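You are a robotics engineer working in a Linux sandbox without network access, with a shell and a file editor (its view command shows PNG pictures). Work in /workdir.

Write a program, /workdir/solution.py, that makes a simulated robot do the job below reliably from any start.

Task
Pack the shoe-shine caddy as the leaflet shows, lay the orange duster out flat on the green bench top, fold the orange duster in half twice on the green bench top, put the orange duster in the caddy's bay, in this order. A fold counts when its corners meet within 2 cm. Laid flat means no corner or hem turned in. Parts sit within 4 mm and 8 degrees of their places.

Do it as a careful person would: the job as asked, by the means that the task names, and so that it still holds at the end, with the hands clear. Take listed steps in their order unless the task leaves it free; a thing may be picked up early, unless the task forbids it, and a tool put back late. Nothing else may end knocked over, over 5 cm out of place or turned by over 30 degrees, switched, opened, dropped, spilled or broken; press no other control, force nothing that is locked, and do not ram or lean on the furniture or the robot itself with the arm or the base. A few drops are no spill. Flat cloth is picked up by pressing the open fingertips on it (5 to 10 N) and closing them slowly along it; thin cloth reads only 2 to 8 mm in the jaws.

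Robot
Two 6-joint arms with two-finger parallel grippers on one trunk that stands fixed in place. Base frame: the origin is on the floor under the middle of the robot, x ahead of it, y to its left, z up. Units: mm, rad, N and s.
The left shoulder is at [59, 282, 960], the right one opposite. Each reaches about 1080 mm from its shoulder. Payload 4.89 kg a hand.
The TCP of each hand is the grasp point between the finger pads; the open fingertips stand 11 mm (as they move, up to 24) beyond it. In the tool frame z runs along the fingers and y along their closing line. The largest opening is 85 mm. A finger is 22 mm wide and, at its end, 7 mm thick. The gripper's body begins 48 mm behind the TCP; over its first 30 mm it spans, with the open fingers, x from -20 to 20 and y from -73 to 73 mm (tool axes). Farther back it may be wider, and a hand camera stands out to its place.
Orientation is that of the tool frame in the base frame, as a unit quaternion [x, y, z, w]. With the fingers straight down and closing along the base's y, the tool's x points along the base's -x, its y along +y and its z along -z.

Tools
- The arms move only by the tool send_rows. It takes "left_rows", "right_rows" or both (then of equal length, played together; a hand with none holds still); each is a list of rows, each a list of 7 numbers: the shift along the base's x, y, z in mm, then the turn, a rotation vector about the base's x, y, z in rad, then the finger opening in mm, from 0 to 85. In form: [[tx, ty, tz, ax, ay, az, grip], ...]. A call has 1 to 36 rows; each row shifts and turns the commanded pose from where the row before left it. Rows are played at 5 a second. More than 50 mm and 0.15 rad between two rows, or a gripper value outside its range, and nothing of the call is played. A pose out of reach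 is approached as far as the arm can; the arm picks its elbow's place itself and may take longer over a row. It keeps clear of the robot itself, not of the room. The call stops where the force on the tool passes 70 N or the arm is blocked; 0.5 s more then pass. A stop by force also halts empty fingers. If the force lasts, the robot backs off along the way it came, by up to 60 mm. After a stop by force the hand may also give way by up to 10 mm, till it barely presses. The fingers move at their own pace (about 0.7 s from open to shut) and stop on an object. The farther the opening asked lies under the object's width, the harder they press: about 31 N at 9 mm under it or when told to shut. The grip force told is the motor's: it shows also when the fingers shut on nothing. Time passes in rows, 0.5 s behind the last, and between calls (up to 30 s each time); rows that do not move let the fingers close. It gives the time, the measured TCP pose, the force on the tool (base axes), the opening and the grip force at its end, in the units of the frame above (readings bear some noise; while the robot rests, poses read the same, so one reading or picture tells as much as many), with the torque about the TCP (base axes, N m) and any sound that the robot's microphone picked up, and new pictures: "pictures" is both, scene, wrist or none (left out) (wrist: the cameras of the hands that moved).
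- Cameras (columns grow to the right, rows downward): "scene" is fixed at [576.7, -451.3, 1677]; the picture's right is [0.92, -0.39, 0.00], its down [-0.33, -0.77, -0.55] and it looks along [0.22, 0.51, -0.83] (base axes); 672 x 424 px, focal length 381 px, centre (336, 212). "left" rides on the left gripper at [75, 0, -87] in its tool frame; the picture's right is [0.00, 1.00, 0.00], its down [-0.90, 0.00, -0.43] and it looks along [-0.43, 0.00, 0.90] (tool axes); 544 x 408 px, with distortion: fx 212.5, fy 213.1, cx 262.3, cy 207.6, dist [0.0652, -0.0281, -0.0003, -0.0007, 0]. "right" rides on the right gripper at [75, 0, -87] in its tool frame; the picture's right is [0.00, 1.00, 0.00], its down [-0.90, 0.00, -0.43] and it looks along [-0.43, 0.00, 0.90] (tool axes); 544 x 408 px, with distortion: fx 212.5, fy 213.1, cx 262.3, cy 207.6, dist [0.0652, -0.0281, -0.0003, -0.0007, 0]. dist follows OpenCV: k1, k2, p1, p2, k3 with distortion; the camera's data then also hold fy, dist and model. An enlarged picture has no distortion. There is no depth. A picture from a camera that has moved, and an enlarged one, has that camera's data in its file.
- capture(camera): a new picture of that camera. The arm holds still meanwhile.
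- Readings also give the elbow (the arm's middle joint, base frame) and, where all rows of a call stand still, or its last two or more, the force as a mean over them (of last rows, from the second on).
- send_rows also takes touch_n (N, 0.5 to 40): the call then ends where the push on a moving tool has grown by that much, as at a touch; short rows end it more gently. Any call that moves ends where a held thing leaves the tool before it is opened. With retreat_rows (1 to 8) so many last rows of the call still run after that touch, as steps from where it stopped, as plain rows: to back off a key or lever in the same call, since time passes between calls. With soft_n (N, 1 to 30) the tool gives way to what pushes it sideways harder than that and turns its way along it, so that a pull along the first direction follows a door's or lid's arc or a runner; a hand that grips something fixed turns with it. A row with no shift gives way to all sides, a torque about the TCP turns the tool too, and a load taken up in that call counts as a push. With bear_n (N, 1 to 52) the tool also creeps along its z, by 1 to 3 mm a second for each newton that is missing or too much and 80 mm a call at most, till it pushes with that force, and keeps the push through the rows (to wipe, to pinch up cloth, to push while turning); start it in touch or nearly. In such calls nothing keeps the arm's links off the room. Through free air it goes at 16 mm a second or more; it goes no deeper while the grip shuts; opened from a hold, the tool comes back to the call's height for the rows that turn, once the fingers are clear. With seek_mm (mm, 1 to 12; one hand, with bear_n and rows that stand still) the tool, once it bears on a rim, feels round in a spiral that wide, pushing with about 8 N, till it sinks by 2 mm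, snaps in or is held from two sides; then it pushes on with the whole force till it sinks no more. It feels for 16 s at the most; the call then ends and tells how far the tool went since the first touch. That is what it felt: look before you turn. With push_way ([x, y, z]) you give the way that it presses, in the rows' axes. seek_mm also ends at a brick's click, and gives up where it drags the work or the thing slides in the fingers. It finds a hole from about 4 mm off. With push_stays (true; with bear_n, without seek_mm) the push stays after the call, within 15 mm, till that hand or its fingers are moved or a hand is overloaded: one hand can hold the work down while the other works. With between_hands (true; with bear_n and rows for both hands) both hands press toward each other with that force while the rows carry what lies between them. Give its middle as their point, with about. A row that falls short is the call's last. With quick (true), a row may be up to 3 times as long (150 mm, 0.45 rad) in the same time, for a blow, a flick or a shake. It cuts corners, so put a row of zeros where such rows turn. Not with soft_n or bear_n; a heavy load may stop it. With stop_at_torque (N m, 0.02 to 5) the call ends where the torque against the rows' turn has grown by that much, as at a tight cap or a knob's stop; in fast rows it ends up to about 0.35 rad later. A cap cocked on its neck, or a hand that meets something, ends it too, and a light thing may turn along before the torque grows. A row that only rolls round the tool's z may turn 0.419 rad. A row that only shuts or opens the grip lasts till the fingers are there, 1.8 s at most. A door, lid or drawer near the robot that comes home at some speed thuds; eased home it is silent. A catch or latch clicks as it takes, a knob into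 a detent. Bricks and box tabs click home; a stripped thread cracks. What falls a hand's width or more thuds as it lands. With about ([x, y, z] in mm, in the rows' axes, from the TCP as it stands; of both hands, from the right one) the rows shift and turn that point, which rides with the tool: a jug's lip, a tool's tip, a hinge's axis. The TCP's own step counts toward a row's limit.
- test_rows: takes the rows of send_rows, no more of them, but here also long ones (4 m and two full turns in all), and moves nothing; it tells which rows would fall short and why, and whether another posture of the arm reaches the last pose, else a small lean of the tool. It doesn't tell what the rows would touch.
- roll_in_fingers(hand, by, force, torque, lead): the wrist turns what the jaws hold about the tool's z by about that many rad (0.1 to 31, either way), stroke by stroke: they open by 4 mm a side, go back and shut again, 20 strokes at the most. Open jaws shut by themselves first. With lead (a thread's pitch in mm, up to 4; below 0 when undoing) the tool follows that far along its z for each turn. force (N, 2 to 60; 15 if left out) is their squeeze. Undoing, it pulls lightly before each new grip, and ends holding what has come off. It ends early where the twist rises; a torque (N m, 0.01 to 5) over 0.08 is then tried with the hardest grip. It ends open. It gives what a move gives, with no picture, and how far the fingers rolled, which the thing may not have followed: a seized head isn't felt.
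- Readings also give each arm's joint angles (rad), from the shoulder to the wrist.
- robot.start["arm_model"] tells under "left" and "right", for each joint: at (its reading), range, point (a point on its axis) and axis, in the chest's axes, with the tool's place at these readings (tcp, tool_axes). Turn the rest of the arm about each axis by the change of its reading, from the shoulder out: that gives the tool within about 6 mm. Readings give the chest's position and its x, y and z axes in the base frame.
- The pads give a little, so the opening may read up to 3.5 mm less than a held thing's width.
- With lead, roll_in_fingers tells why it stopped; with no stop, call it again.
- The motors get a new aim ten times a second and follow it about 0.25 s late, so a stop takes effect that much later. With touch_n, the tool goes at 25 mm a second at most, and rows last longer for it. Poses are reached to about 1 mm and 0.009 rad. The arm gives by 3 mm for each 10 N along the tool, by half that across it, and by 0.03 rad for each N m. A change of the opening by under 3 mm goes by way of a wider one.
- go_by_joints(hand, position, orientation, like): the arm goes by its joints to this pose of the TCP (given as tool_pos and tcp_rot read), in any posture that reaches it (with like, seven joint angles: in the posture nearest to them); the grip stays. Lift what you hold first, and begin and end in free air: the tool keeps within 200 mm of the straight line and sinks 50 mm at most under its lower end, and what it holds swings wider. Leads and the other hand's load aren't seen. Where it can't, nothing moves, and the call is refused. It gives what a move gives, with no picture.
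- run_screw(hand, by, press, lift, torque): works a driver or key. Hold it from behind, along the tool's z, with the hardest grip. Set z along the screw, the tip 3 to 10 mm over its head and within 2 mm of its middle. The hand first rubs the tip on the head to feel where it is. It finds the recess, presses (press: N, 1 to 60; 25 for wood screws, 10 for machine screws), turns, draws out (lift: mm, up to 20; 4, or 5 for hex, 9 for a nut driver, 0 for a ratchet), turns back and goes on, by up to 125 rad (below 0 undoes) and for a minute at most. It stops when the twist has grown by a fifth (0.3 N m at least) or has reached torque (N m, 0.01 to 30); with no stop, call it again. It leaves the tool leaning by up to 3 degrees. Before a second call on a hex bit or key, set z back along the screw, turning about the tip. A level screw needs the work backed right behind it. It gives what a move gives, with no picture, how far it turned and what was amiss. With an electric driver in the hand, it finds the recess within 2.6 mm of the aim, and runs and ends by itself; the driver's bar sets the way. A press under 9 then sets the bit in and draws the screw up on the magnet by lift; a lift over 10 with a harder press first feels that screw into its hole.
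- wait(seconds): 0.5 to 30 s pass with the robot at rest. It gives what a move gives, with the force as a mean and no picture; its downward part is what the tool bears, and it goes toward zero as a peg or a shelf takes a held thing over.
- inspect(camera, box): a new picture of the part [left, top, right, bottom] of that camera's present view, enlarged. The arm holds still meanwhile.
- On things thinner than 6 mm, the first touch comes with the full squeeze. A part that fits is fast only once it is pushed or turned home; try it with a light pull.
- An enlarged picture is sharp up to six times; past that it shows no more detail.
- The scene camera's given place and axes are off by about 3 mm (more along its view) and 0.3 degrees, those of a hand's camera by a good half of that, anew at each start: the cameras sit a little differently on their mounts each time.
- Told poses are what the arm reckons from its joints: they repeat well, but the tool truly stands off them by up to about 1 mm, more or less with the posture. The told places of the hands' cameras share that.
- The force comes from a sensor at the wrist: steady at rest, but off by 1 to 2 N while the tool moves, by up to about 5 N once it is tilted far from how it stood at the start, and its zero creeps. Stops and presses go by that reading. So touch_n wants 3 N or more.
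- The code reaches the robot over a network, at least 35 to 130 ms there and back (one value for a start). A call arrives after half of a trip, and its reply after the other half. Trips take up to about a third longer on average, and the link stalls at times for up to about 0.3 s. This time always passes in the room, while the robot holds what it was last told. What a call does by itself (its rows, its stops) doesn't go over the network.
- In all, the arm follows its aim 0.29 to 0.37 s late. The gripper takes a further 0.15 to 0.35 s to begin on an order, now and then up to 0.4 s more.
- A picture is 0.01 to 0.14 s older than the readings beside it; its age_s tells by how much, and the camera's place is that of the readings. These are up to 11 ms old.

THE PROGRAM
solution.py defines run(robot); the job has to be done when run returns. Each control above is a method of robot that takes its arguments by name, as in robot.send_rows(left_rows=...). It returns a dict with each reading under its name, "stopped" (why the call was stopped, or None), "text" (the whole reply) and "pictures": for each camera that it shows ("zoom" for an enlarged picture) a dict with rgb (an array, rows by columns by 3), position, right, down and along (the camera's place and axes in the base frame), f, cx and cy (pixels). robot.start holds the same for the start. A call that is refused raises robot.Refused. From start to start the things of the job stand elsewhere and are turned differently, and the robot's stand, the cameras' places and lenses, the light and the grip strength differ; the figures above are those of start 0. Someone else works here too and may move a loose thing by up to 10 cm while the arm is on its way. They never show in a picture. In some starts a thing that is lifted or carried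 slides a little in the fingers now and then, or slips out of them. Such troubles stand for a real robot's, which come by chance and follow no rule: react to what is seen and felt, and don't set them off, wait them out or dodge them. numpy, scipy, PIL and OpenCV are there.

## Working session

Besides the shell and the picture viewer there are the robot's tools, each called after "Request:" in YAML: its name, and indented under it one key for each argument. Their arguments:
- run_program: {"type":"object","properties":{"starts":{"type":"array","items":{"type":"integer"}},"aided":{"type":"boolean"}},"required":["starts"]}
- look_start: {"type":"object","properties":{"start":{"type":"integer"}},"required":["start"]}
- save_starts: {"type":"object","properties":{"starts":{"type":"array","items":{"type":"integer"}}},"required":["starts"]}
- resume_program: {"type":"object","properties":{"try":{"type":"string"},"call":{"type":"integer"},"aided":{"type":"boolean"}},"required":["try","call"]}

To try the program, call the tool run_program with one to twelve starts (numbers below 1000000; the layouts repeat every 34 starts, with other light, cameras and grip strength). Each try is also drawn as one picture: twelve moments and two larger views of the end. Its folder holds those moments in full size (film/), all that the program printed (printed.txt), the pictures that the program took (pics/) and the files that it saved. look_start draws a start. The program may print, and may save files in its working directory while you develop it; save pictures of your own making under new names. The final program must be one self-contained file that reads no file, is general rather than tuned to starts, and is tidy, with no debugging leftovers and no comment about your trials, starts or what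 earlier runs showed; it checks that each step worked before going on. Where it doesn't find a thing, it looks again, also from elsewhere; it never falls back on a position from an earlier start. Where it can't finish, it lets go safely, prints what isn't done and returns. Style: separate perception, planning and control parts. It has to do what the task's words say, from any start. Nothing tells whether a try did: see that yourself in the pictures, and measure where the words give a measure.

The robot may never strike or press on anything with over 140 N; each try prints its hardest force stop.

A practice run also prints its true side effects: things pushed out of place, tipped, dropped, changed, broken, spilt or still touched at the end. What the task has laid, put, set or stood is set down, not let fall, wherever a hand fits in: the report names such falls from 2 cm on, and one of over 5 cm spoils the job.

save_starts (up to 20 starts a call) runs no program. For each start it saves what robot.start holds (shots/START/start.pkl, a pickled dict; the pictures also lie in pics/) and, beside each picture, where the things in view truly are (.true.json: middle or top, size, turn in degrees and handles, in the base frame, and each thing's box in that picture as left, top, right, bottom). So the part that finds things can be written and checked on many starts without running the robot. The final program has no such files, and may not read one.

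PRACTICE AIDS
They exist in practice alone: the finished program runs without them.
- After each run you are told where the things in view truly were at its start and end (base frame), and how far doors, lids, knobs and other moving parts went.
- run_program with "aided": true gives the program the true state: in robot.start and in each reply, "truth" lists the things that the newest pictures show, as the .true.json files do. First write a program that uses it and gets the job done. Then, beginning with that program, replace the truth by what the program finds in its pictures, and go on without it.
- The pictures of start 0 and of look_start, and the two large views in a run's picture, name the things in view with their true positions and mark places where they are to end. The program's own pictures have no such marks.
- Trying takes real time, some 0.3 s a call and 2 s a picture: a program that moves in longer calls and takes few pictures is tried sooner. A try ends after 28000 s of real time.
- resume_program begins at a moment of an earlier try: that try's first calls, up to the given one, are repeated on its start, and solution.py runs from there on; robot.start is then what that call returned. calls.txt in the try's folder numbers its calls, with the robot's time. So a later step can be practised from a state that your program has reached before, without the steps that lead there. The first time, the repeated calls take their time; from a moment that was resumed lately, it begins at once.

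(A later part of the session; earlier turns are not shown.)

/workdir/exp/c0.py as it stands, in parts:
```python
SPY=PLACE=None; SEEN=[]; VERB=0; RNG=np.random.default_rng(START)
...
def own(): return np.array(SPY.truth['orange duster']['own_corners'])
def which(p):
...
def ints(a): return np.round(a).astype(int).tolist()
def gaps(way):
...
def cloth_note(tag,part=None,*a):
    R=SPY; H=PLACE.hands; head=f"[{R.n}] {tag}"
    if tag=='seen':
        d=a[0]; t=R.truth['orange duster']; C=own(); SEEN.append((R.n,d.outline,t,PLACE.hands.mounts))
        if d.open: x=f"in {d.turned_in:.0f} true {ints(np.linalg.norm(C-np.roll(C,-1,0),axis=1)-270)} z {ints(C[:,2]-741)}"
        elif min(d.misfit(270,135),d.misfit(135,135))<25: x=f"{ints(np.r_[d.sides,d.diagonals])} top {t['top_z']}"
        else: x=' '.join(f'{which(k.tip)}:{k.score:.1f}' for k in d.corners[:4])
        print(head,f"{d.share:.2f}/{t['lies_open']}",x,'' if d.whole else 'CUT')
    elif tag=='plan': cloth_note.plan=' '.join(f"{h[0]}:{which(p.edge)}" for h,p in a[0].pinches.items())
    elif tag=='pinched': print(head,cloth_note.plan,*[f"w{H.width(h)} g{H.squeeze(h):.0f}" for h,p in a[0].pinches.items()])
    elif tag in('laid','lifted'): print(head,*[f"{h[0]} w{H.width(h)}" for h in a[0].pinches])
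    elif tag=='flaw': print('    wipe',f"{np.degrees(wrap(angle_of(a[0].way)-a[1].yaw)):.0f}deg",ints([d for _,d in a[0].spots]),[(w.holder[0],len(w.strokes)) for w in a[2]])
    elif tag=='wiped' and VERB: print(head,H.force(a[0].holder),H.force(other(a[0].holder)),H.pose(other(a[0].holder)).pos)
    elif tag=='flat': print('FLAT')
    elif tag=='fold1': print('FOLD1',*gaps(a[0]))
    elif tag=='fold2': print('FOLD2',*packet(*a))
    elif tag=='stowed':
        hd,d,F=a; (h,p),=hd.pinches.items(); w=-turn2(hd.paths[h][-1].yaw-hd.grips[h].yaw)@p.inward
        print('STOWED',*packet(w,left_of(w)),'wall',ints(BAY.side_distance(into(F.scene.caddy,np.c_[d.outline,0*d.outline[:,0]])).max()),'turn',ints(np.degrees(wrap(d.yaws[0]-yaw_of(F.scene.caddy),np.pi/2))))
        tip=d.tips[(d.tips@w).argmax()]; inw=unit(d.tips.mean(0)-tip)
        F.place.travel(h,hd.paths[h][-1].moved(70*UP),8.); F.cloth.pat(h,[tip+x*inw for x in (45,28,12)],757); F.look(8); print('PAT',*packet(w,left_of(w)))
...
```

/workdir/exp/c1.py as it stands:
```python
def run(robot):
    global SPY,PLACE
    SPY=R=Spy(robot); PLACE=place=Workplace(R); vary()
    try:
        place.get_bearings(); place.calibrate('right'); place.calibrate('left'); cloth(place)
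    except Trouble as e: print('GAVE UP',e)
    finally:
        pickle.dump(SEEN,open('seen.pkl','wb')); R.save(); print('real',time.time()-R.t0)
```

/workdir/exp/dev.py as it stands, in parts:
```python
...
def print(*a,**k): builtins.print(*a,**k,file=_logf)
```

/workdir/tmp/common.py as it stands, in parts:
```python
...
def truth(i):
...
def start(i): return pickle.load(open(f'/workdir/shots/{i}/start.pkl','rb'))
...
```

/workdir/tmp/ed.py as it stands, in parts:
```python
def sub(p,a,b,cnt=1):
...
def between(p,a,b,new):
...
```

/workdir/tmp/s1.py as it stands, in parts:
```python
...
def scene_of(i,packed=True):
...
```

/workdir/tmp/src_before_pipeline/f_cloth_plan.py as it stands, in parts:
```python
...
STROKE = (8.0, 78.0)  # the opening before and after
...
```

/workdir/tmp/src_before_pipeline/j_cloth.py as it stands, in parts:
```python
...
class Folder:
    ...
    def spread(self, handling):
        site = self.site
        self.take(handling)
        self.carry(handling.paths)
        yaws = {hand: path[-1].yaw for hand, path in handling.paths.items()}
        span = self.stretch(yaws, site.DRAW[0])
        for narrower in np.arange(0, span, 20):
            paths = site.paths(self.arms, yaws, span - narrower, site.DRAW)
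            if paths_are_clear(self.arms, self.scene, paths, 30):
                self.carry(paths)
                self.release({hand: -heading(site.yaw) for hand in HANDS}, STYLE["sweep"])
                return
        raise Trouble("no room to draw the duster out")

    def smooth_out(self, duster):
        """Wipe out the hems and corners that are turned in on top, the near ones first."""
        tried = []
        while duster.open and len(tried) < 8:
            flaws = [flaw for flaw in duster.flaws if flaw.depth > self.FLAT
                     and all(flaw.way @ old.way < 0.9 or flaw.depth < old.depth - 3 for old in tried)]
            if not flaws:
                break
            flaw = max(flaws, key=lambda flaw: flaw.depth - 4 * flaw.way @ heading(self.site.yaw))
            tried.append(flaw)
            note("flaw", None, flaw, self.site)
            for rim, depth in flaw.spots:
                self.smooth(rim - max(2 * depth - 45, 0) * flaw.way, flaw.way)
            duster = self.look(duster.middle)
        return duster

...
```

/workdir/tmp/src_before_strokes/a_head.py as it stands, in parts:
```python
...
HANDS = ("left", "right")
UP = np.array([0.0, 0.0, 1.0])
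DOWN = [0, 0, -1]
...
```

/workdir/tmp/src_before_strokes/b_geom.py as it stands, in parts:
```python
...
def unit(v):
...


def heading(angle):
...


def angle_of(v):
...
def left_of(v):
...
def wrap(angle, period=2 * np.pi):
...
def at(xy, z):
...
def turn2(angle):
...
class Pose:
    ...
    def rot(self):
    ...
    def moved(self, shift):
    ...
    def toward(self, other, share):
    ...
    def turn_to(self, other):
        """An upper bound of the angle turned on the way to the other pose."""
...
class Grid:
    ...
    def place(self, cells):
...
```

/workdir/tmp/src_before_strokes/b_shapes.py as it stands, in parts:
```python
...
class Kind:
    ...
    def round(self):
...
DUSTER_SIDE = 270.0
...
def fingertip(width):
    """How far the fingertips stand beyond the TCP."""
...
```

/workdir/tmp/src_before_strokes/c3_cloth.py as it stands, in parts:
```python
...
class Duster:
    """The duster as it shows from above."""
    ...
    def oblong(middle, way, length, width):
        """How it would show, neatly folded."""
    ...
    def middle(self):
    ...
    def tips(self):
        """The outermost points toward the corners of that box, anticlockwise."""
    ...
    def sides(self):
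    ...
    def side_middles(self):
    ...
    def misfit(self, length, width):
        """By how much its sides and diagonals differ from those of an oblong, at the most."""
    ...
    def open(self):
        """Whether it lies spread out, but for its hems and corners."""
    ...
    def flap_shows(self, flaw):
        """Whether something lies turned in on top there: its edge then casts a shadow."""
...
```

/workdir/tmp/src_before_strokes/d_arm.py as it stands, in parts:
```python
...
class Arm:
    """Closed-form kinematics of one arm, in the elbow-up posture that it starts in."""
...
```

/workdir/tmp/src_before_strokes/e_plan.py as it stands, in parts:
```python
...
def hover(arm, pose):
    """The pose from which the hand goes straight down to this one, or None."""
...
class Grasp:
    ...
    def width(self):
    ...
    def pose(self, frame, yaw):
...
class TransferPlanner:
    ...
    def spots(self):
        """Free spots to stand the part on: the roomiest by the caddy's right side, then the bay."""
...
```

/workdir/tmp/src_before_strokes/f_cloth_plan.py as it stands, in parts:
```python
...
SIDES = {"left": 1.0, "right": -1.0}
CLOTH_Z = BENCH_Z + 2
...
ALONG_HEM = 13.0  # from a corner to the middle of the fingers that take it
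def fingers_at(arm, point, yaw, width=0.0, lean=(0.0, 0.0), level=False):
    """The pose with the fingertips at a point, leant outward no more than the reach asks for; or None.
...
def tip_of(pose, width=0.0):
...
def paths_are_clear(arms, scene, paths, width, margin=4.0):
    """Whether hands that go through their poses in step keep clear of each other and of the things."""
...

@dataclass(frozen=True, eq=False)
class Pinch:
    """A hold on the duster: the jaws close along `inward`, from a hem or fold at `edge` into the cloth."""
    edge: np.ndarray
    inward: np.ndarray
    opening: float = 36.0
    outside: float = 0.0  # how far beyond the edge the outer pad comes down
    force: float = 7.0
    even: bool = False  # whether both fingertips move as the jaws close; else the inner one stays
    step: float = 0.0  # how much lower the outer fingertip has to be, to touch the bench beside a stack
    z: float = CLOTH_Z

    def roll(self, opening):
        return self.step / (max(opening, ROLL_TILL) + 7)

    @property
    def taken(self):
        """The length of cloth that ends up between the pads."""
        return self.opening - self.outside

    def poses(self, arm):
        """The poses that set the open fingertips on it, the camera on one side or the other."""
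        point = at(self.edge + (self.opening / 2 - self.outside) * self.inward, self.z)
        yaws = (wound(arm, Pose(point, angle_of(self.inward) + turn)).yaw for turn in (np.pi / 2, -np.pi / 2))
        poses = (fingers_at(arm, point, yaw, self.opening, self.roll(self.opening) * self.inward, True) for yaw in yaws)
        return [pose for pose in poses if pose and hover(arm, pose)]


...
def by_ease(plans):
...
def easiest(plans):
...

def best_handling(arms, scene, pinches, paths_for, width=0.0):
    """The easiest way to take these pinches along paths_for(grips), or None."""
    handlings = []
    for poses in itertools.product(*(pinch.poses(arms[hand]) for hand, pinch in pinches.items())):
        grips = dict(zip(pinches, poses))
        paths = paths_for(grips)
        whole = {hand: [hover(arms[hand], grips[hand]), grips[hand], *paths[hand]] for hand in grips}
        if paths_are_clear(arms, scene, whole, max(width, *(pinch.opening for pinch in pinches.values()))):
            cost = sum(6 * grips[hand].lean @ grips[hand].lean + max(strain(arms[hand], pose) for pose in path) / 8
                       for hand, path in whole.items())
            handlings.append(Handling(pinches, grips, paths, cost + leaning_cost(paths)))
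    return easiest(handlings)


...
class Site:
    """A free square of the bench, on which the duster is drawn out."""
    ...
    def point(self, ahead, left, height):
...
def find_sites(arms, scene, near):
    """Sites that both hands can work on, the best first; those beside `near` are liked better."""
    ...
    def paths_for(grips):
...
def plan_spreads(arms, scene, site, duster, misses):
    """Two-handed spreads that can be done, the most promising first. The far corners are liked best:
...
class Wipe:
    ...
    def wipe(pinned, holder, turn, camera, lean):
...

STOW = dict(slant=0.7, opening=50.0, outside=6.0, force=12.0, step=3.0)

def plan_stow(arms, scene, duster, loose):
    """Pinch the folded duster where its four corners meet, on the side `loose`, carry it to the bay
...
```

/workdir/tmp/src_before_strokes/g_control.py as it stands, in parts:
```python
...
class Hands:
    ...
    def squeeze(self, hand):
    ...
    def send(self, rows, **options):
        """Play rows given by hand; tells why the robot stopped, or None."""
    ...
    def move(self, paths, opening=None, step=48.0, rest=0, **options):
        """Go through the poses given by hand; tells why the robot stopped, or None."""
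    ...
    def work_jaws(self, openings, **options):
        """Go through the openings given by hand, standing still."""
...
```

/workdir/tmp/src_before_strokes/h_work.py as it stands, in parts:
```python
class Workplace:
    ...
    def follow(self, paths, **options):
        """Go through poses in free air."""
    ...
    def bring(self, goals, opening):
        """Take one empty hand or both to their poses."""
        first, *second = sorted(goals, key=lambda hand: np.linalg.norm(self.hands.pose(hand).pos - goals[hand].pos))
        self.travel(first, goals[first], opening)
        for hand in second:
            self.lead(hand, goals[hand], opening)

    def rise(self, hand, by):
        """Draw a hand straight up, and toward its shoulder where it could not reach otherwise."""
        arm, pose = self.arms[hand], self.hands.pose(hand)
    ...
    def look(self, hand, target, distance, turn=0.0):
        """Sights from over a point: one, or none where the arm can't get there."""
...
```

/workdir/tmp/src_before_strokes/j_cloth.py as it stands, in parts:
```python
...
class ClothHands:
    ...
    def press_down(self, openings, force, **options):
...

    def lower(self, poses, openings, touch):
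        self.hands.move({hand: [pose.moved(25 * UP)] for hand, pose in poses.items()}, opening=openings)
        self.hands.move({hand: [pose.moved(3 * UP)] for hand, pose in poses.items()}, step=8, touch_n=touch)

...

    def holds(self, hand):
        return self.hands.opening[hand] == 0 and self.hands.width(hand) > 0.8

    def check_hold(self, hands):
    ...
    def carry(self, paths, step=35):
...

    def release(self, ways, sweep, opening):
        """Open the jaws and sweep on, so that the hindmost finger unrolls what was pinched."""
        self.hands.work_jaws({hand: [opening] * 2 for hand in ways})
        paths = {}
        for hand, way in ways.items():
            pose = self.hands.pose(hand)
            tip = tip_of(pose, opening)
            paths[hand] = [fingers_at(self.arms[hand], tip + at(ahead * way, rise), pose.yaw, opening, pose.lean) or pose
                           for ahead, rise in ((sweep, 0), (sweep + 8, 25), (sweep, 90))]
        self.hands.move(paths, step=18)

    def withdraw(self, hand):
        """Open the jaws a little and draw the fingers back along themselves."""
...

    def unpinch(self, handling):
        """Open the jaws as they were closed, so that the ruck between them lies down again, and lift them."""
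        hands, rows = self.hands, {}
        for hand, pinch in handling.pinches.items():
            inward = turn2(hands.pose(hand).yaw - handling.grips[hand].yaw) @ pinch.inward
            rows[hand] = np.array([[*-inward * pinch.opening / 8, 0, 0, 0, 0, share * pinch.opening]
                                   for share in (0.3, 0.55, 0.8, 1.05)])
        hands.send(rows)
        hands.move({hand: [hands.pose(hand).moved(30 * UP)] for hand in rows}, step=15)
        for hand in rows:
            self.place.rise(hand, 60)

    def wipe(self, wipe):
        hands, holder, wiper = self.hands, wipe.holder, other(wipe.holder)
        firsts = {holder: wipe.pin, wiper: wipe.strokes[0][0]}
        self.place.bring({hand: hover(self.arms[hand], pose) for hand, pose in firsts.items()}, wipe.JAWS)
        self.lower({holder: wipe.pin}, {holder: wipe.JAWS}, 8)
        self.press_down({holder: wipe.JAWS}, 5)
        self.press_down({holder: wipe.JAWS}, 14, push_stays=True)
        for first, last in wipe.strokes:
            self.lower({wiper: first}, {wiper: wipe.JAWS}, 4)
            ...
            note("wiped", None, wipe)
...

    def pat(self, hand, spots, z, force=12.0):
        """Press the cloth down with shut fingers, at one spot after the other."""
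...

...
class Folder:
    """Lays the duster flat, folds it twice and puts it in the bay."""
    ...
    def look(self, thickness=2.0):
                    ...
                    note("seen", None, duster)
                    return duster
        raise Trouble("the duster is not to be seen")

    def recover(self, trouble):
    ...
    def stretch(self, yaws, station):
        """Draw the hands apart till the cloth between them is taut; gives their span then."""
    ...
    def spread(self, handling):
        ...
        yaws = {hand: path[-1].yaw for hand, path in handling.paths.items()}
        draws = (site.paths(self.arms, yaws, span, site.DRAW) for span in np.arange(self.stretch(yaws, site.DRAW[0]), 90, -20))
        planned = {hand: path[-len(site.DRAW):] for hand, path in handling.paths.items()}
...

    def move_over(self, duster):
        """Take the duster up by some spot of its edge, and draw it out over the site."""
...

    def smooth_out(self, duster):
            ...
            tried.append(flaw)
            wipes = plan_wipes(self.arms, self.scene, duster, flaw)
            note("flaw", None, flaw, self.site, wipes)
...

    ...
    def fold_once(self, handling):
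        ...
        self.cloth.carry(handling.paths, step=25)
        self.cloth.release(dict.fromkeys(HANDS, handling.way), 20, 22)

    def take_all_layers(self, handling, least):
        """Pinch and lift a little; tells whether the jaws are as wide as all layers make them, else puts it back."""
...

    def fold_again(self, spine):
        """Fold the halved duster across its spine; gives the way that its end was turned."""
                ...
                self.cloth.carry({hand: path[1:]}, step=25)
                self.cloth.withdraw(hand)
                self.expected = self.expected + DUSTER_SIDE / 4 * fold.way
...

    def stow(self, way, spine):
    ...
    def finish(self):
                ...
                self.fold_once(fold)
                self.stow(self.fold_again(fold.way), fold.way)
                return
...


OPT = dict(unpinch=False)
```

```bash
cd /workdir/tmp; python3 - <<'EOF'
from ed import *
F='src/f_cloth_plan.py'; J='src/j_cloth.py'
sub(F,'''def best_handling(arms, scene, pinches, paths_for, width=0.0):
    """The easiest way to take these pinches along paths_for(grips), or None."""''','''def best_handling(arms, scene, pinches, paths_for, width=0.0, near=None):
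    """The easiest way to take these pinches along paths_for(grips), or None. It may be told where the hands are."""''')
sub(F,'''                       for hand, path in whole.items())
            handlings''','''                       + (near[hand].turn_to(grips[hand]) if near else 0) for hand, path in whole.items())
            handlings''')
between(F,'@dataclass\nclass Wipe:','STOW = dict(','''STROKE = dict(shut=12.0, wide=84.0, clear=2.0, force=6.0)


def plan_strokes(arms, scene, rims, outward, near=None, z=CLOTH_Z):
    """Each hand holds the duster down with one fingertip while the other, just clear of it,
    strokes what is curled up or turned in out to a point of the rim; or None."""
    shut, wide = STROKE["shut"], STROKE["wide"]
    pinches = {hand: Pinch(rim, -outward, shut, shut - wide, STROKE["force"], step=-STROKE["clear"], z=z)
               for hand, rim in rims.items()}
    shift = at((wide - shut) / 2 * outward, fingertip(wide) - fingertip(shut))
    return best_handling(arms, scene, pinches, lambda grips: {hand: [grip.moved(shift)] for hand, grip in grips.items()}, wide, near)


def plan_stroke(arms, scene, rim, outward):
    """One stroke by either hand, aslant if need be; or None."""
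    plans = (easiest(plan_strokes(arms, scene, {hand: rim}, turn2(slant) @ outward) for hand in HANDS)
             for slant in (0, 0.4, -0.4, 0.8, -0.8))
    return next(filter(None, plans), None)


def plan_turn(arms, scene, pinches, length, style):
    """Turn the pinched hem over like a page, to lie so far from where it is; or None."""
    def path(hand, grip):
        pinch = pinches[hand]
        radius = length / 2 - pinch.taken
        for share in np.linspace(0, 1, 9)[1:]:
            ahead = length / 2 - radius * np.cos(np.pi * share) - style["short"] * share
            height = style["low"] * share + style["high"] * radius * np.sin(np.pi * share)
            yield fingers_at(arms[hand], at(pinch.edge + ahead * pinch.inward, CLOTH_Z + height), grip.yaw,
                             lean=-style["pitch"] * share * pinch.inward)

    return best_handling(arms, scene, pinches, lambda grips: {hand: list(path(hand, grip)) for hand, grip in grips.items()})


FIRST = dict(opening=36.0, pitch=0.6, low=10.0, short=12.0, high=0.8)


def plan_first_fold(arms, scene, duster):
    """Both hands take the corners of one hem over to those of the opposite one.
    It is done in a way that leaves the second fold within reach; or None."""
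    def handling(tips, hands):
        along, way = unit(tips[1] - tips[0]), unit(tips[2] + tips[3] - tips[0] - tips[1])
        edges = tips[0] + ALONG_HEM * along, tips[1] - ALONG_HEM * along
        return plan_turn(arms, scene, {hand: Pinch(edge, way, FIRST["opening"]) for hand, edge in zip(hands, edges)}, DUSTER_SIDE, FIRST)

    def leads_on(fold):
        halved = Duster.oblong(duster.middle + DUSTER_SIDE / 4 * fold.way, fold.way, DUSTER_SIDE / 2, DUSTER_SIDE)
        return any(plan_second_folds(arms, scene, halved, -fold.way))

    folds = by_ease(handling(np.roll(duster.tips, first, 0), hands) for first in range(4) for hands in (HANDS, HANDS[::-1]))
    return next(filter(leads_on, folds), None)


TURN = dict(opening=57.0, outside=5.0, force=12.0, pitch=0.8, low=12.0, short=5.0, high=0.85, shift=12.0, step=1.3)


def plan_second_folds(arms, scene, duster, spine):
    """One hand takes both layers at a short end and turns it over.
    Gives the ways to do so that leave the bay within reach, the easiest first."""
    def handling(hand, start, end):
        pinch = Pinch(start + TURN["shift"] * spine, unit(end - start), TURN["opening"], TURN["outside"], TURN["force"], step=TURN["step"])
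        return plan_turn(arms, scene, {hand: pinch}, np.linalg.norm(end - start), TURN)

    def leads_on(fold):
        packet = Duster.oblong(duster.middle + DUSTER_SIDE / 4 * fold.way, spine, DUSTER_SIDE / 2, DUSTER_SIDE / 2)
        return plan_stow(arms, scene, packet, fold.way - spine)

    ends = duster.side_middles[int(duster.sides[1] < duster.sides[0])::2]
    return filter(leads_on, by_ease(easiest(handling(hand, *pair) for hand in HANDS) for pair in (ends, ends[::-1])))


''')
between(J,'    def lower(self','    def holds(self','''    def set_on(self, handling):
        """Bring the fingertips down on the cloth, and press."""
        hands, grips = self.hands, handling.grips
        openings = {hand: pinch.opening for hand, pinch in handling.pinches.items()}
        self.place.bring({hand: hover(self.arms[hand], grip) for hand, grip in grips.items()}, max(openings.values()))
        hands.move({hand: [grip.moved(25 * UP)] for hand, grip in grips.items()}, opening=openings)
        hands.move({hand: [grip.moved(3 * UP)] for hand, grip in grips.items()}, step=8, touch_n=10)
        self.press_down(openings, handling.force)

    def slide_jaws(self, handling, last, step):
        """Change the openings while pressing down. The inner fingertips stay where they are."""
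        count = 1 + int(min(abs(pinch.opening - last) for pinch in handling.pinches.values()) / step)
        rows = {}
        for hand, pinch in handling.pinches.items():
            widths = np.linspace(pinch.opening, last, count)
            rows[hand] = np.array([[*pinch.inward * (a - b) / 2, fingertip(b) - fingertip(a),
                                    *left_of(pinch.inward) * (pinch.roll(a) - pinch.roll(b)), 0, b]
                                   for a, b in zip(widths, widths[1:])])
        self.hands.send(rows, bear_n=handling.force, push_way=DOWN)

    def take(self, handling):
        """Press the open fingertips on the cloth and close them along it."""
        hands, grips = self.hands, handling.grips
        note("plan", None, handling)
        self.set_on(handling)
        self.slide_jaws(handling, 9.0, 3.3)
        hands.work_jaws({hand: [0] for hand in grips})
        for _ in range(3):
            if min(hands.squeeze(hand) for hand in grips) < 12:
                hands.send({hand: np.tile([0, 0, 0.4, 0, 0, 0, 0], (4, 1)) for hand in grips})
        note("pinched", None, handling)
        self.check_hold(grips)

    def stroke(self, handling):
        if handling:
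            self.set_on(handling)
            self.slide_jaws(handling, STROKE["wide"], 6.0)
            self.draw_back(handling.grips)

    def stroke_on(self, rims, outward, z=CLOTH_Z):
        """Stroke out what the hands have just let go."""
        self.stroke(plan_strokes(self.arms, self.place.scene, rims, outward, {hand: self.hands.pose(hand) for hand in rims}, z))

''')
between(J,'    def release(self','    def unpinch(self','''    def draw_back(self, hands):
        """Draw the fingers back along themselves."""
        poses = {hand: self.hands.pose(hand) for hand in hands}
        self.hands.move({hand: [pose.moved(-50 * pose.rot[:, 2])] for hand, pose in poses.items()}, step=17)

    def release(self, hands):
        self.hands.work_jaws({hand: [27, 27] for hand in hands})
        self.draw_back(hands)

''')
between(J,'    def wipe(self','    def pat(self','')
between(J,'        draws = (site.paths','    def move_over','''        span = self.stretch(yaws, site.DRAW[0])
        draws = (site.paths(self.arms, yaws, width, site.DRAW) for width in np.arange(span, 90, -20))
        planned = {hand: path[-len(site.DRAW):] for hand, path in handling.paths.items()}
        cloth.carry(next((paths for paths in draws if paths_are_clear(self.arms, self.scene, paths, 30)), planned))
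        outward = -heading(site.yaw)
        rims = {hand: tip_of(self.hands.pose(hand))[:2] + 42 * outward for hand in HANDS}
        if OPT["unpinch"]:
            cloth.unpinch(handling)
        else:
            cloth.release(HANDS)
        note("released", None, handling, span, site)
        if span > 200 and OPT["stroke"]:
            cloth.stroke_on(rims, outward)

''')
between(J,'            wipes = plan_wipes','        return duster\n\n    def flatten','''            note("flaw", None, flaw, self.site)
            for rim, depth in flaw.spots:
                self.cloth.stroke(plan_stroke(self.arms, self.scene, rim - max(2 * depth - 55, 0) * flaw.way, flaw.way))
            duster = self.look()
''')
between(J,'        self.cloth.release(dict.fromkeys(HANDS, handling.way)','    def take_all_layers','''        self.cloth.release(HANDS)
        note("turned", None, handling)
        self.cloth.stroke_on({hand: pinch.edge + DUSTER_SIDE * pinch.inward for hand, pinch in handling.pinches.items()}, handling.way, CLOTH_Z + 1)
        self.expected = self.expected + DUSTER_SIDE / 4 * handling.way

''')
sub(J,'self.cloth.withdraw(hand)','self.cloth.release([hand])')
sub(J,'self.stow(self.fold_again(fold.way), fold.way)','self.stow(self.fold_again(-fold.way), -fold.way)')
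sub(J,'OPT = dict(unpinch=False)','OPT = dict(unpinch=False, stroke=True)')
sub(F,'''    even: bool = False  # whether both fingertips move as the jaws close; else the inner one stays
''','')
sub('src/h_work.py','''        """Take one empty hand or both to their poses."""
''','''        """Take one empty hand or both to their poses."""
        starts = {hand: self.hands.pose(hand) for hand in goals}
        if all(np.linalg.norm((starts[hand].pos - goal.pos)[:2]) < 110 for hand, goal in goals.items()) and len(goals) > 1:
            paths = {hand: [starts[hand].toward(goal, share) for share in (0.25, 0.5, 0.75, 1)] for hand, goal in goals.items()}
            if paths_are_clear(self.arms, self.scene, paths, 85):
                self.follow({hand: [goal] for hand, goal in goals.items()}, opening=dict.fromkeys(goals, opening))
                return
''')
EOF
cd ..; cat > exp/v.py <<'EOF'
REC=[]
D0=Site.DRAW; D1=((190,280),(165,228),(70,215),(5,130),(-65,55),(-125,14))
def true_now():
    SPY.capture(camera='scene'); return state()
def state():
    t=SPY.truth['orange duster']; return dict(n=SPY.n,C=own(),open=t['lies_open'],top=t['top_z'])
def short(s): C=s['C']; return f"{s['open']} {ints(np.linalg.norm(C-np.roll(C,-1,0),axis=1)-270)} z{ints(C[:,2]-741)}"
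def vnote(tag,part=None,*a):
    if tag=='released':
        if a[1]>200: s=true_now(); REC[-1].update(released=s,span=a[1],yaw=a[2].yaw); print('   rel',short(s))
    elif tag=='turned': s=true_now(); REC[-1].update(released=s); print('   turned',*gaps(a[0].way))
    else: cloth_note(tag,part,*a)
note=vnote
def vary(): pass
def cloth(place):
    F=Folder(place); H=place.hands; best,stale=0,0; d=F.look(); F.site=next(find_sites(F.arms,F.scene,d.middle)); print('site',F.site.middle,F.site.yaw)
    pick=lambda *v: v[RNG.integers(len(v))]
    while SPY.n<245 and time.time()-SPY.t0<1300:
        try:
            C=own(); sides=np.linalg.norm(C-np.roll(C,-1,0),axis=1)-270
            fold=d.open and sides.min()>-15 and SPY.truth['orange duster']['lies_open']>=.96
            STROKE.update(clear=pick(.8,2.,3.5))
            if fold:
                FIRST.update(pitch=pick(0,.7)); fold=plan_first_fold(F.arms,F.scene,d)
            if fold:
                REC.append(dict(kind='fold1',before=state(),way=fold.way,**FIRST,clear=STROKE['clear'])); print('FOLD pitch',FIRST['pitch'],'clear',STROKE['clear'],f'{np.degrees(wrap(angle_of(fold.way)-F.site.yaw)):.0f}deg')
                F.fold_once(fold); d=F.look(4); REC[-1].update(after=state()); print('FOLD1',*gaps(fold.way))
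                TURN.update(step=pick(1.3,2.3),force=pick(12.,20.))
                f2=d.misfit(270,135)<25 and next(plan_second_folds(F.arms,F.scene,d,-fold.way),None)
                if f2:
                    REC.append(dict(kind='fold2',before=state(),way=f2.way,spine=-fold.way,**TURN)); (h,path),=f2.paths.items()
                    F.cloth.take(f2); F.cloth.carry(f2.paths,step=25); REC[-1].update(width=H.width(h)); F.cloth.release([h]); F.expected=F.expected+67*f2.way
                    d=F.look(8); REC[-1].update(after=state()); print('FOLD2',TURN['step'],TURN['force'],'w',REC[-1]['width'],*packet(f2.way,-fold.way))
                best=0; continue
            best,stale=(d.share,0) if d.share>min(best+.03,.85) else (best,stale+1)
            Site.DRAW=pick(D0,D1)
            spreads=list(itertools.islice(plan_spreads(F.arms,F.scene,F.site,d,F.cloth.misses),4 if d.open else 2))
            if spreads and stale<4:
                flips=lambda s: round(float(np.mean([-(turn2(s.paths[h][-1].yaw-s.grips[h].yaw)@p.inward)@heading(F.site.yaw) for h,p in s.pinches.items()])),1)
                s=spreads[-1 if stale==2 else 0]
                if d.share>.88 and RNG.random()<.3: s=min(spreads,key=flips)
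                OPT.update(unpinch=False,stroke=True)
                if flips(s)<-.5: OPT.update(pick(dict(unpinch=True,stroke=False),dict(unpinch=True,stroke=True),dict(unpinch=False,stroke=True)))
                REC.append(dict(kind='spread',before=state(),flip=flips(s),draw=len(Site.DRAW)-5,clear=STROKE['clear'],held=[which(p.edge) for p in s.pinches.values()],**OPT))
                print('spread flip',flips(s),'D',len(Site.DRAW)-5,'clear',STROKE['clear'],*[k for k,v in OPT.items() if v])
                F.spread(s); d=F.look(); REC[-1].update(after=state())
                if d.open and any(f.depth>14 and d.flap_shows(f) for f in d.flaws):
                    REC.append(dict(kind='smooth',before=state(),clear=STROKE['clear'])); f=max((f for f in d.flaws if f.depth>14 and d.flap_shows(f)),key=lambda f:f.depth); note('flaw',None,f,F.site)
                    for rim,depth in f.spots[::max(len(f.spots)-1,1)]: F.cloth.stroke(plan_stroke(F.arms,F.scene,rim-max(2*depth-55,0)*f.way,f.way))
                    d=F.look(); REC[-1].update(after=state())
            else: best=0; F.move_over(d); d=F.look()
        except Trouble as e: F.recover(e); d=F.look()
        finally: pickle.dump(REC,open('rec.pkl','wb'))
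EOF
sed -i "s/,\[(w.holder\[0\],len(w.strokes)) for w in a\[2\]\])/)/" exp/c0.py; ./mk.sh exp/c0.py exp/v.py exp/c1.py; cat tmp/s7.py; cat tmp/s1.py | head -30
```

```text
built
from s1 import *
for i in map(int,sys.argv[1:]):
    sc=scene_of(i); s=start(i); arms={h:Arm(s,h) for h in HANDS}; t0=time.time()
    dd={**truth(i),**truth(i+34)}['orange duster']; c=np.array(dd['centre'][:2]); site=next(find_sites(arms,sc,c)); t1=time.time()
    d=Duster.oblong(site.middle,heading(site.yaw),270,270); out=f'{i} {site.middle} {site.yaw} '
    f=plan_first_fold(arms,sc,d); t2=time.time(); out+=f'fold {f and f.way} {t2-t1:.0f}s '
    if f: out+=str([(list(g.grips),round(g.cost,1)) for g in plan_second_folds(arms,sc,Duster.oblong(site.middle,f.way,135,270),f.way)])
    ws=[]; t2=time.time()
    for k in range(8):
        w=heading(site.yaw+k*np.pi/4)
        spots=[(site.middle+191*w,15.)] if k%2 else [(site.middle+135*w+y*left_of(w),30.) for y in (-117,-39,39,117)]
        ws.append(''.join(x.holder[0] for x in plan_wipes(arms,sc,d,Flaw(w,15,spots))) or '-')
    out+=f' wipes {ws} {time.time()-t2:.0f}s'
    bay=out_of(sc.caddy,at(BAY.middle,0))[:2]
    out+=' moves '+str([bool(plan_move(arms,sc,site,Pinch(p,np.array([0,1.]),50.,z=sc.floor_at(p)+2))) for p in (c,bay)])
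    print(out,flush=True)
from common import *
import time,pl1
exec(load_src())
np.set_printoptions(precision=2,suppress=True,linewidth=200)
def scene_of(i,packed=True):
    T=pl1.true_scene(i); sc=Scene([Part(k,c,q.frame,q.hole,packed=packed) for (k,c),q in zip([(k,c) for k in LEAFLET_ORDER for c in k.colours],T.parts)],T.caddy,T.bench)
    sc.leaflet=[(f,Prism(**{k:getattr(p,k) for k in('half_length','half_width','low','high','rounding','middle')})) for f,p in T.leaflet]; return sc
def rect(c,yaw,a,b):
    r=Prism(a/2,b/2,0,0).rim(0)[:,:2]; r=np.linspace(r,np.roll(r,-1,0),200,endpoint=False).transpose(1,0,2).reshape(-1,2); return Duster(c+r@turn2(yaw).T,True)
if __name__=='__main__':
  for i in map(int,sys.argv[1:]):
    sc=scene_of(i); s=start(i); arms={h:Arm(s,h) for h in HANDS}; t0=time.time()
    d={**truth(i),**truth(i+34)}['orange duster']; site=next(find_sites(arms,sc,np.array(d['centre'][:2])),None); t1=time.time()
    out=f"{i} {(sc.bench+BENCH_SIZE/2).astype(int)} site {site.middle-sc.caddy[:2,3]} {site.yaw}"
    h=plan_fold(arms,sc,rect(site.middle,site.yaw,270,270),0)
    if h:
        w=h.pinches['left'].inward; out+=f" f1 way {w} cost {h.cost:.1f}"; c=site.middle+w*67
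        h=plan_fold(arms,sc,rect(c,angle_of(w),138,270),1)
    if h:
        (hand,p),=h.pinches.items(); out+=f" f2 {hand} {p.inward} {h.cost:.1f}"; c=c+p.inward*67
        h=plan_stow(arms,sc,rect(c,angle_of(w),138,138),-p.inward)
    if h: out+=f" stow {list(h.grips)} {h.cost:.1f}"
    print(out,f'{t1-t0:.0f}s {time.time()-t1:.0f}s',flush=True)
```

```bash
cd /workdir/tmp; cat > s7.py <<'EOF'
from s1 import *
for i in map(int,sys.argv[1:]):
    sc=scene_of(i); s=start(i); arms={h:Arm(s,h) for h in HANDS}; t0=time.time()
    dd={**truth(i),**truth(i+34)}['orange duster']; c=np.array(dd['centre'][:2]); site=next(find_sites(arms,sc,c)); t1=time.time()
    d=Duster.oblong(site.middle,heading(site.yaw),270,270); out=f'{i} cad {sc.caddy[:2,3].astype(int)} {site.middle.astype(int)} {site.yaw} '
    for p in (0,.7):
        FIRST['pitch']=p; f=plan_first_fold(arms,sc,d); out+=f'fold {f and (int(np.degrees(wrap(angle_of(f.way)-site.yaw))),round(f.cost,1))} '
    if f: out+=str([(list(g.grips)[0][0],round(g.cost,1)) for g in plan_second_folds(arms,sc,Duster.oblong(site.middle+67*f.way,f.way,135,270),-f.way)])
    o=-heading(site.yaw); st=plan_strokes(arms,sc,{h:site.point(-167,SIDES[h]*122,0)[:2] for h in HANDS},o); out+=f' strokes {bool(st)} '
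    out+=''.join('y' if plan_stroke(arms,sc,site.middle+(191 if k%2 else 135)*heading(site.yaw+k*np.pi/4),heading(site.yaw+k*np.pi/4)) else '-' for k in range(8))
    print(out,f'{time.time()-t0:.0f}s',flush=True)
EOF
(python3 s7.py 0 1 2 3 4 5 6 7 8 9 > o1.txt 2>&1 &  python3 s7.py 10 11 12 13 14 15 16 17 18 19 > o2.txt 2>&1; wait); cat o1.txt o2.txt
```

```text
0 cad [845  90] [ 835 -260] 0.25 fold (0, np.float64(0.6)) fold (0, np.float64(1.3)) [('r', np.float64(0.6))] strokes True yyyyyyyy 2s
1 cad [ 495 -110] [560 340] -0.25 fold (0, np.float64(0.0)) fold (-180, np.float64(1.0)) [('r', np.float64(0.6)), ('l', np.float64(0.6))] strokes True yyyyyyyy 4s
2 cad [795 -10] [810 365] -0.5 fold (0, np.float64(0.7)) fold (0, np.float64(1.9)) [('l', np.float64(0.6)), ('l', np.float64(0.9))] strokes True yyyyyyyy 3s
3 cad [645 -60] [635 315] -0.25 fold (0, np.float64(0.0)) fold (-180, np.float64(1.0)) [('l', np.float64(0.6)), ('l', np.float64(0.6))] strokes True yyyyyyyy 4s
4 cad [595 -10] [585 365] -0.25 fold (0, np.float64(0.0)) fold (-180, np.float64(1.0)) [('l', np.float64(0.6)), ('l', np.float64(0.6))] strokes True yyyyyyyy 3s
5 cad [745 -60] [760 315] -0.5 fold (0, np.float64(0.4)) fold (0, np.float64(1.4)) [('l', np.float64(0.6)), ('l', np.float64(0.9))] strokes True yyyyyyyy 3s
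6 cad [445  40] [510 365] 0.0 fold (0, np.float64(0.0)) fold (0, np.float64(1.2)) [('l', np.float64(0.6)), ('l', np.float64(0.6))] strokes True yyyyyyyy 3s
7 cad [695 -60] [710 315] -0.5 fold (0, np.float64(0.0)) fold (-180, np.float64(1.4)) [('l', np.float64(0.6)), ('l', np.float64(0.6))] strokes True yyyyyyyy 3s
8 cad [795  90] [ 785 -260] 0.25 fold (-90, np.float64(0.6)) fold (-180, np.float64(2.2)) [('r', np.float64(0.6))] strokes True yyyyyyyy 2s
9 cad [495 -10] [560 365] -0.25 fold (0, np.float64(0.0)) fold (90, np.float64(1.1)) [('l', np.float64(0.6))] strokes True yyyyyyyy 4s
10 cad [695 -10] [710 365] -0.5 fold (0, np.float64(0.5)) fold (0, np.float64(1.5)) [('l', np.float64(0.6)), ('l', np.float64(0.6))] strokes True yyyyyyyy 3s
11 cad [ 845 -110] [835 240] -0.25 fold (0, np.float64(0.5)) fold (0, np.float64(1.4)) [('l', np.float64(0.6)), ('l', np.float64(1.0))] strokes True yyyyyyyy 2s
12 cad [445  40] [ 560 -335] 0.25 fold (-180, np.float64(0.0)) fold (-180, np.float64(1.0)) [('l', np.float64(0.5)), ('r', np.float64(0.6))] strokes True yyyyyyyy 4s
13 cad [795  40] [810 390] -0.5 fold (0, np.float64(1.0)) fold (-180, np.float64(3.9)) [('l', np.float64(0.6)), ('l', np.float64(0.6))] strokes True yyyyyyyy 3s
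14 cad [745 -10] [760 365] -0.5 fold (0, np.float64(0.5)) fold (0, np.float64(1.7)) [('l', np.float64(0.6)), ('l', np.float64(0.8))] strokes True yyyyyyyy 3s
15 cad [795 -60] [810 315] -0.5 fold (0, np.float64(0.6)) fold (0, np.float64(1.4)) [('l', np.float64(0.6)), ('l', np.float64(0.9))] strokes True yyyyyyyy 3s
16 cad [645 -60] [635 315] -0.25 fold (0, np.float64(0.0)) fold (-180, np.float64(1.0)) [('l', np.float64(0.6)), ('l', np.float64(0.6))] strokes True yyyyyyyy 4s
17 cad [645  40] [660 415] -0.5 fold (0, np.float64(0.4)) fold (-180, np.float64(1.6)) [('l', np.float64(0.6)), ('l', np.float64(0.6))] strokes True yyyyyyyy 3s
18 cad [795 -10] [810 365] -0.5 fold (0, np.float64(0.7)) fold (0, np.float64(1.9)) [('l', np.float64(0.6)), ('l', np.float64(0.9))] strokes True yyyyyyyy 3s
19 cad [695 -10] [710 365] -0.5 fold (0, np.float64(0.4)) fold (0, np.float64(1.5)) [('l', np.float64(0.6)), ('l', np.float64(0.6))] strokes True yyyyyyyy 3s
```

```bash
cd /workdir/tmp; python3 - <<'EOF'
from ed import *
sub('src/f_cloth_plan.py','''    return next(filter(leads_on, folds), None)


TURN''','''    folds.sort(key=lambda fold: fold.way @ FIRST["way"] < 0.7)
    return next(filter(leads_on, folds), None)


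TURN''')
sub('src/f_cloth_plan.py','short=12.0, high=0.8)','short=12.0, high=0.8, way=np.zeros(2))')
sub('exp/v.py',"FIRST.update(pitch=pick(0,.7));","FIRST.update(pitch=pick(0,.7),way=pick(1,-1)*heading(F.site.yaw));")
sub('exp/v.py',"way=fold.way,**FIRST,","**{**FIRST,'way':fold.way},")
EOF
cd ..; ./mk.sh exp/c0.py exp/v.py exp/c1.py
```

```text
built
```

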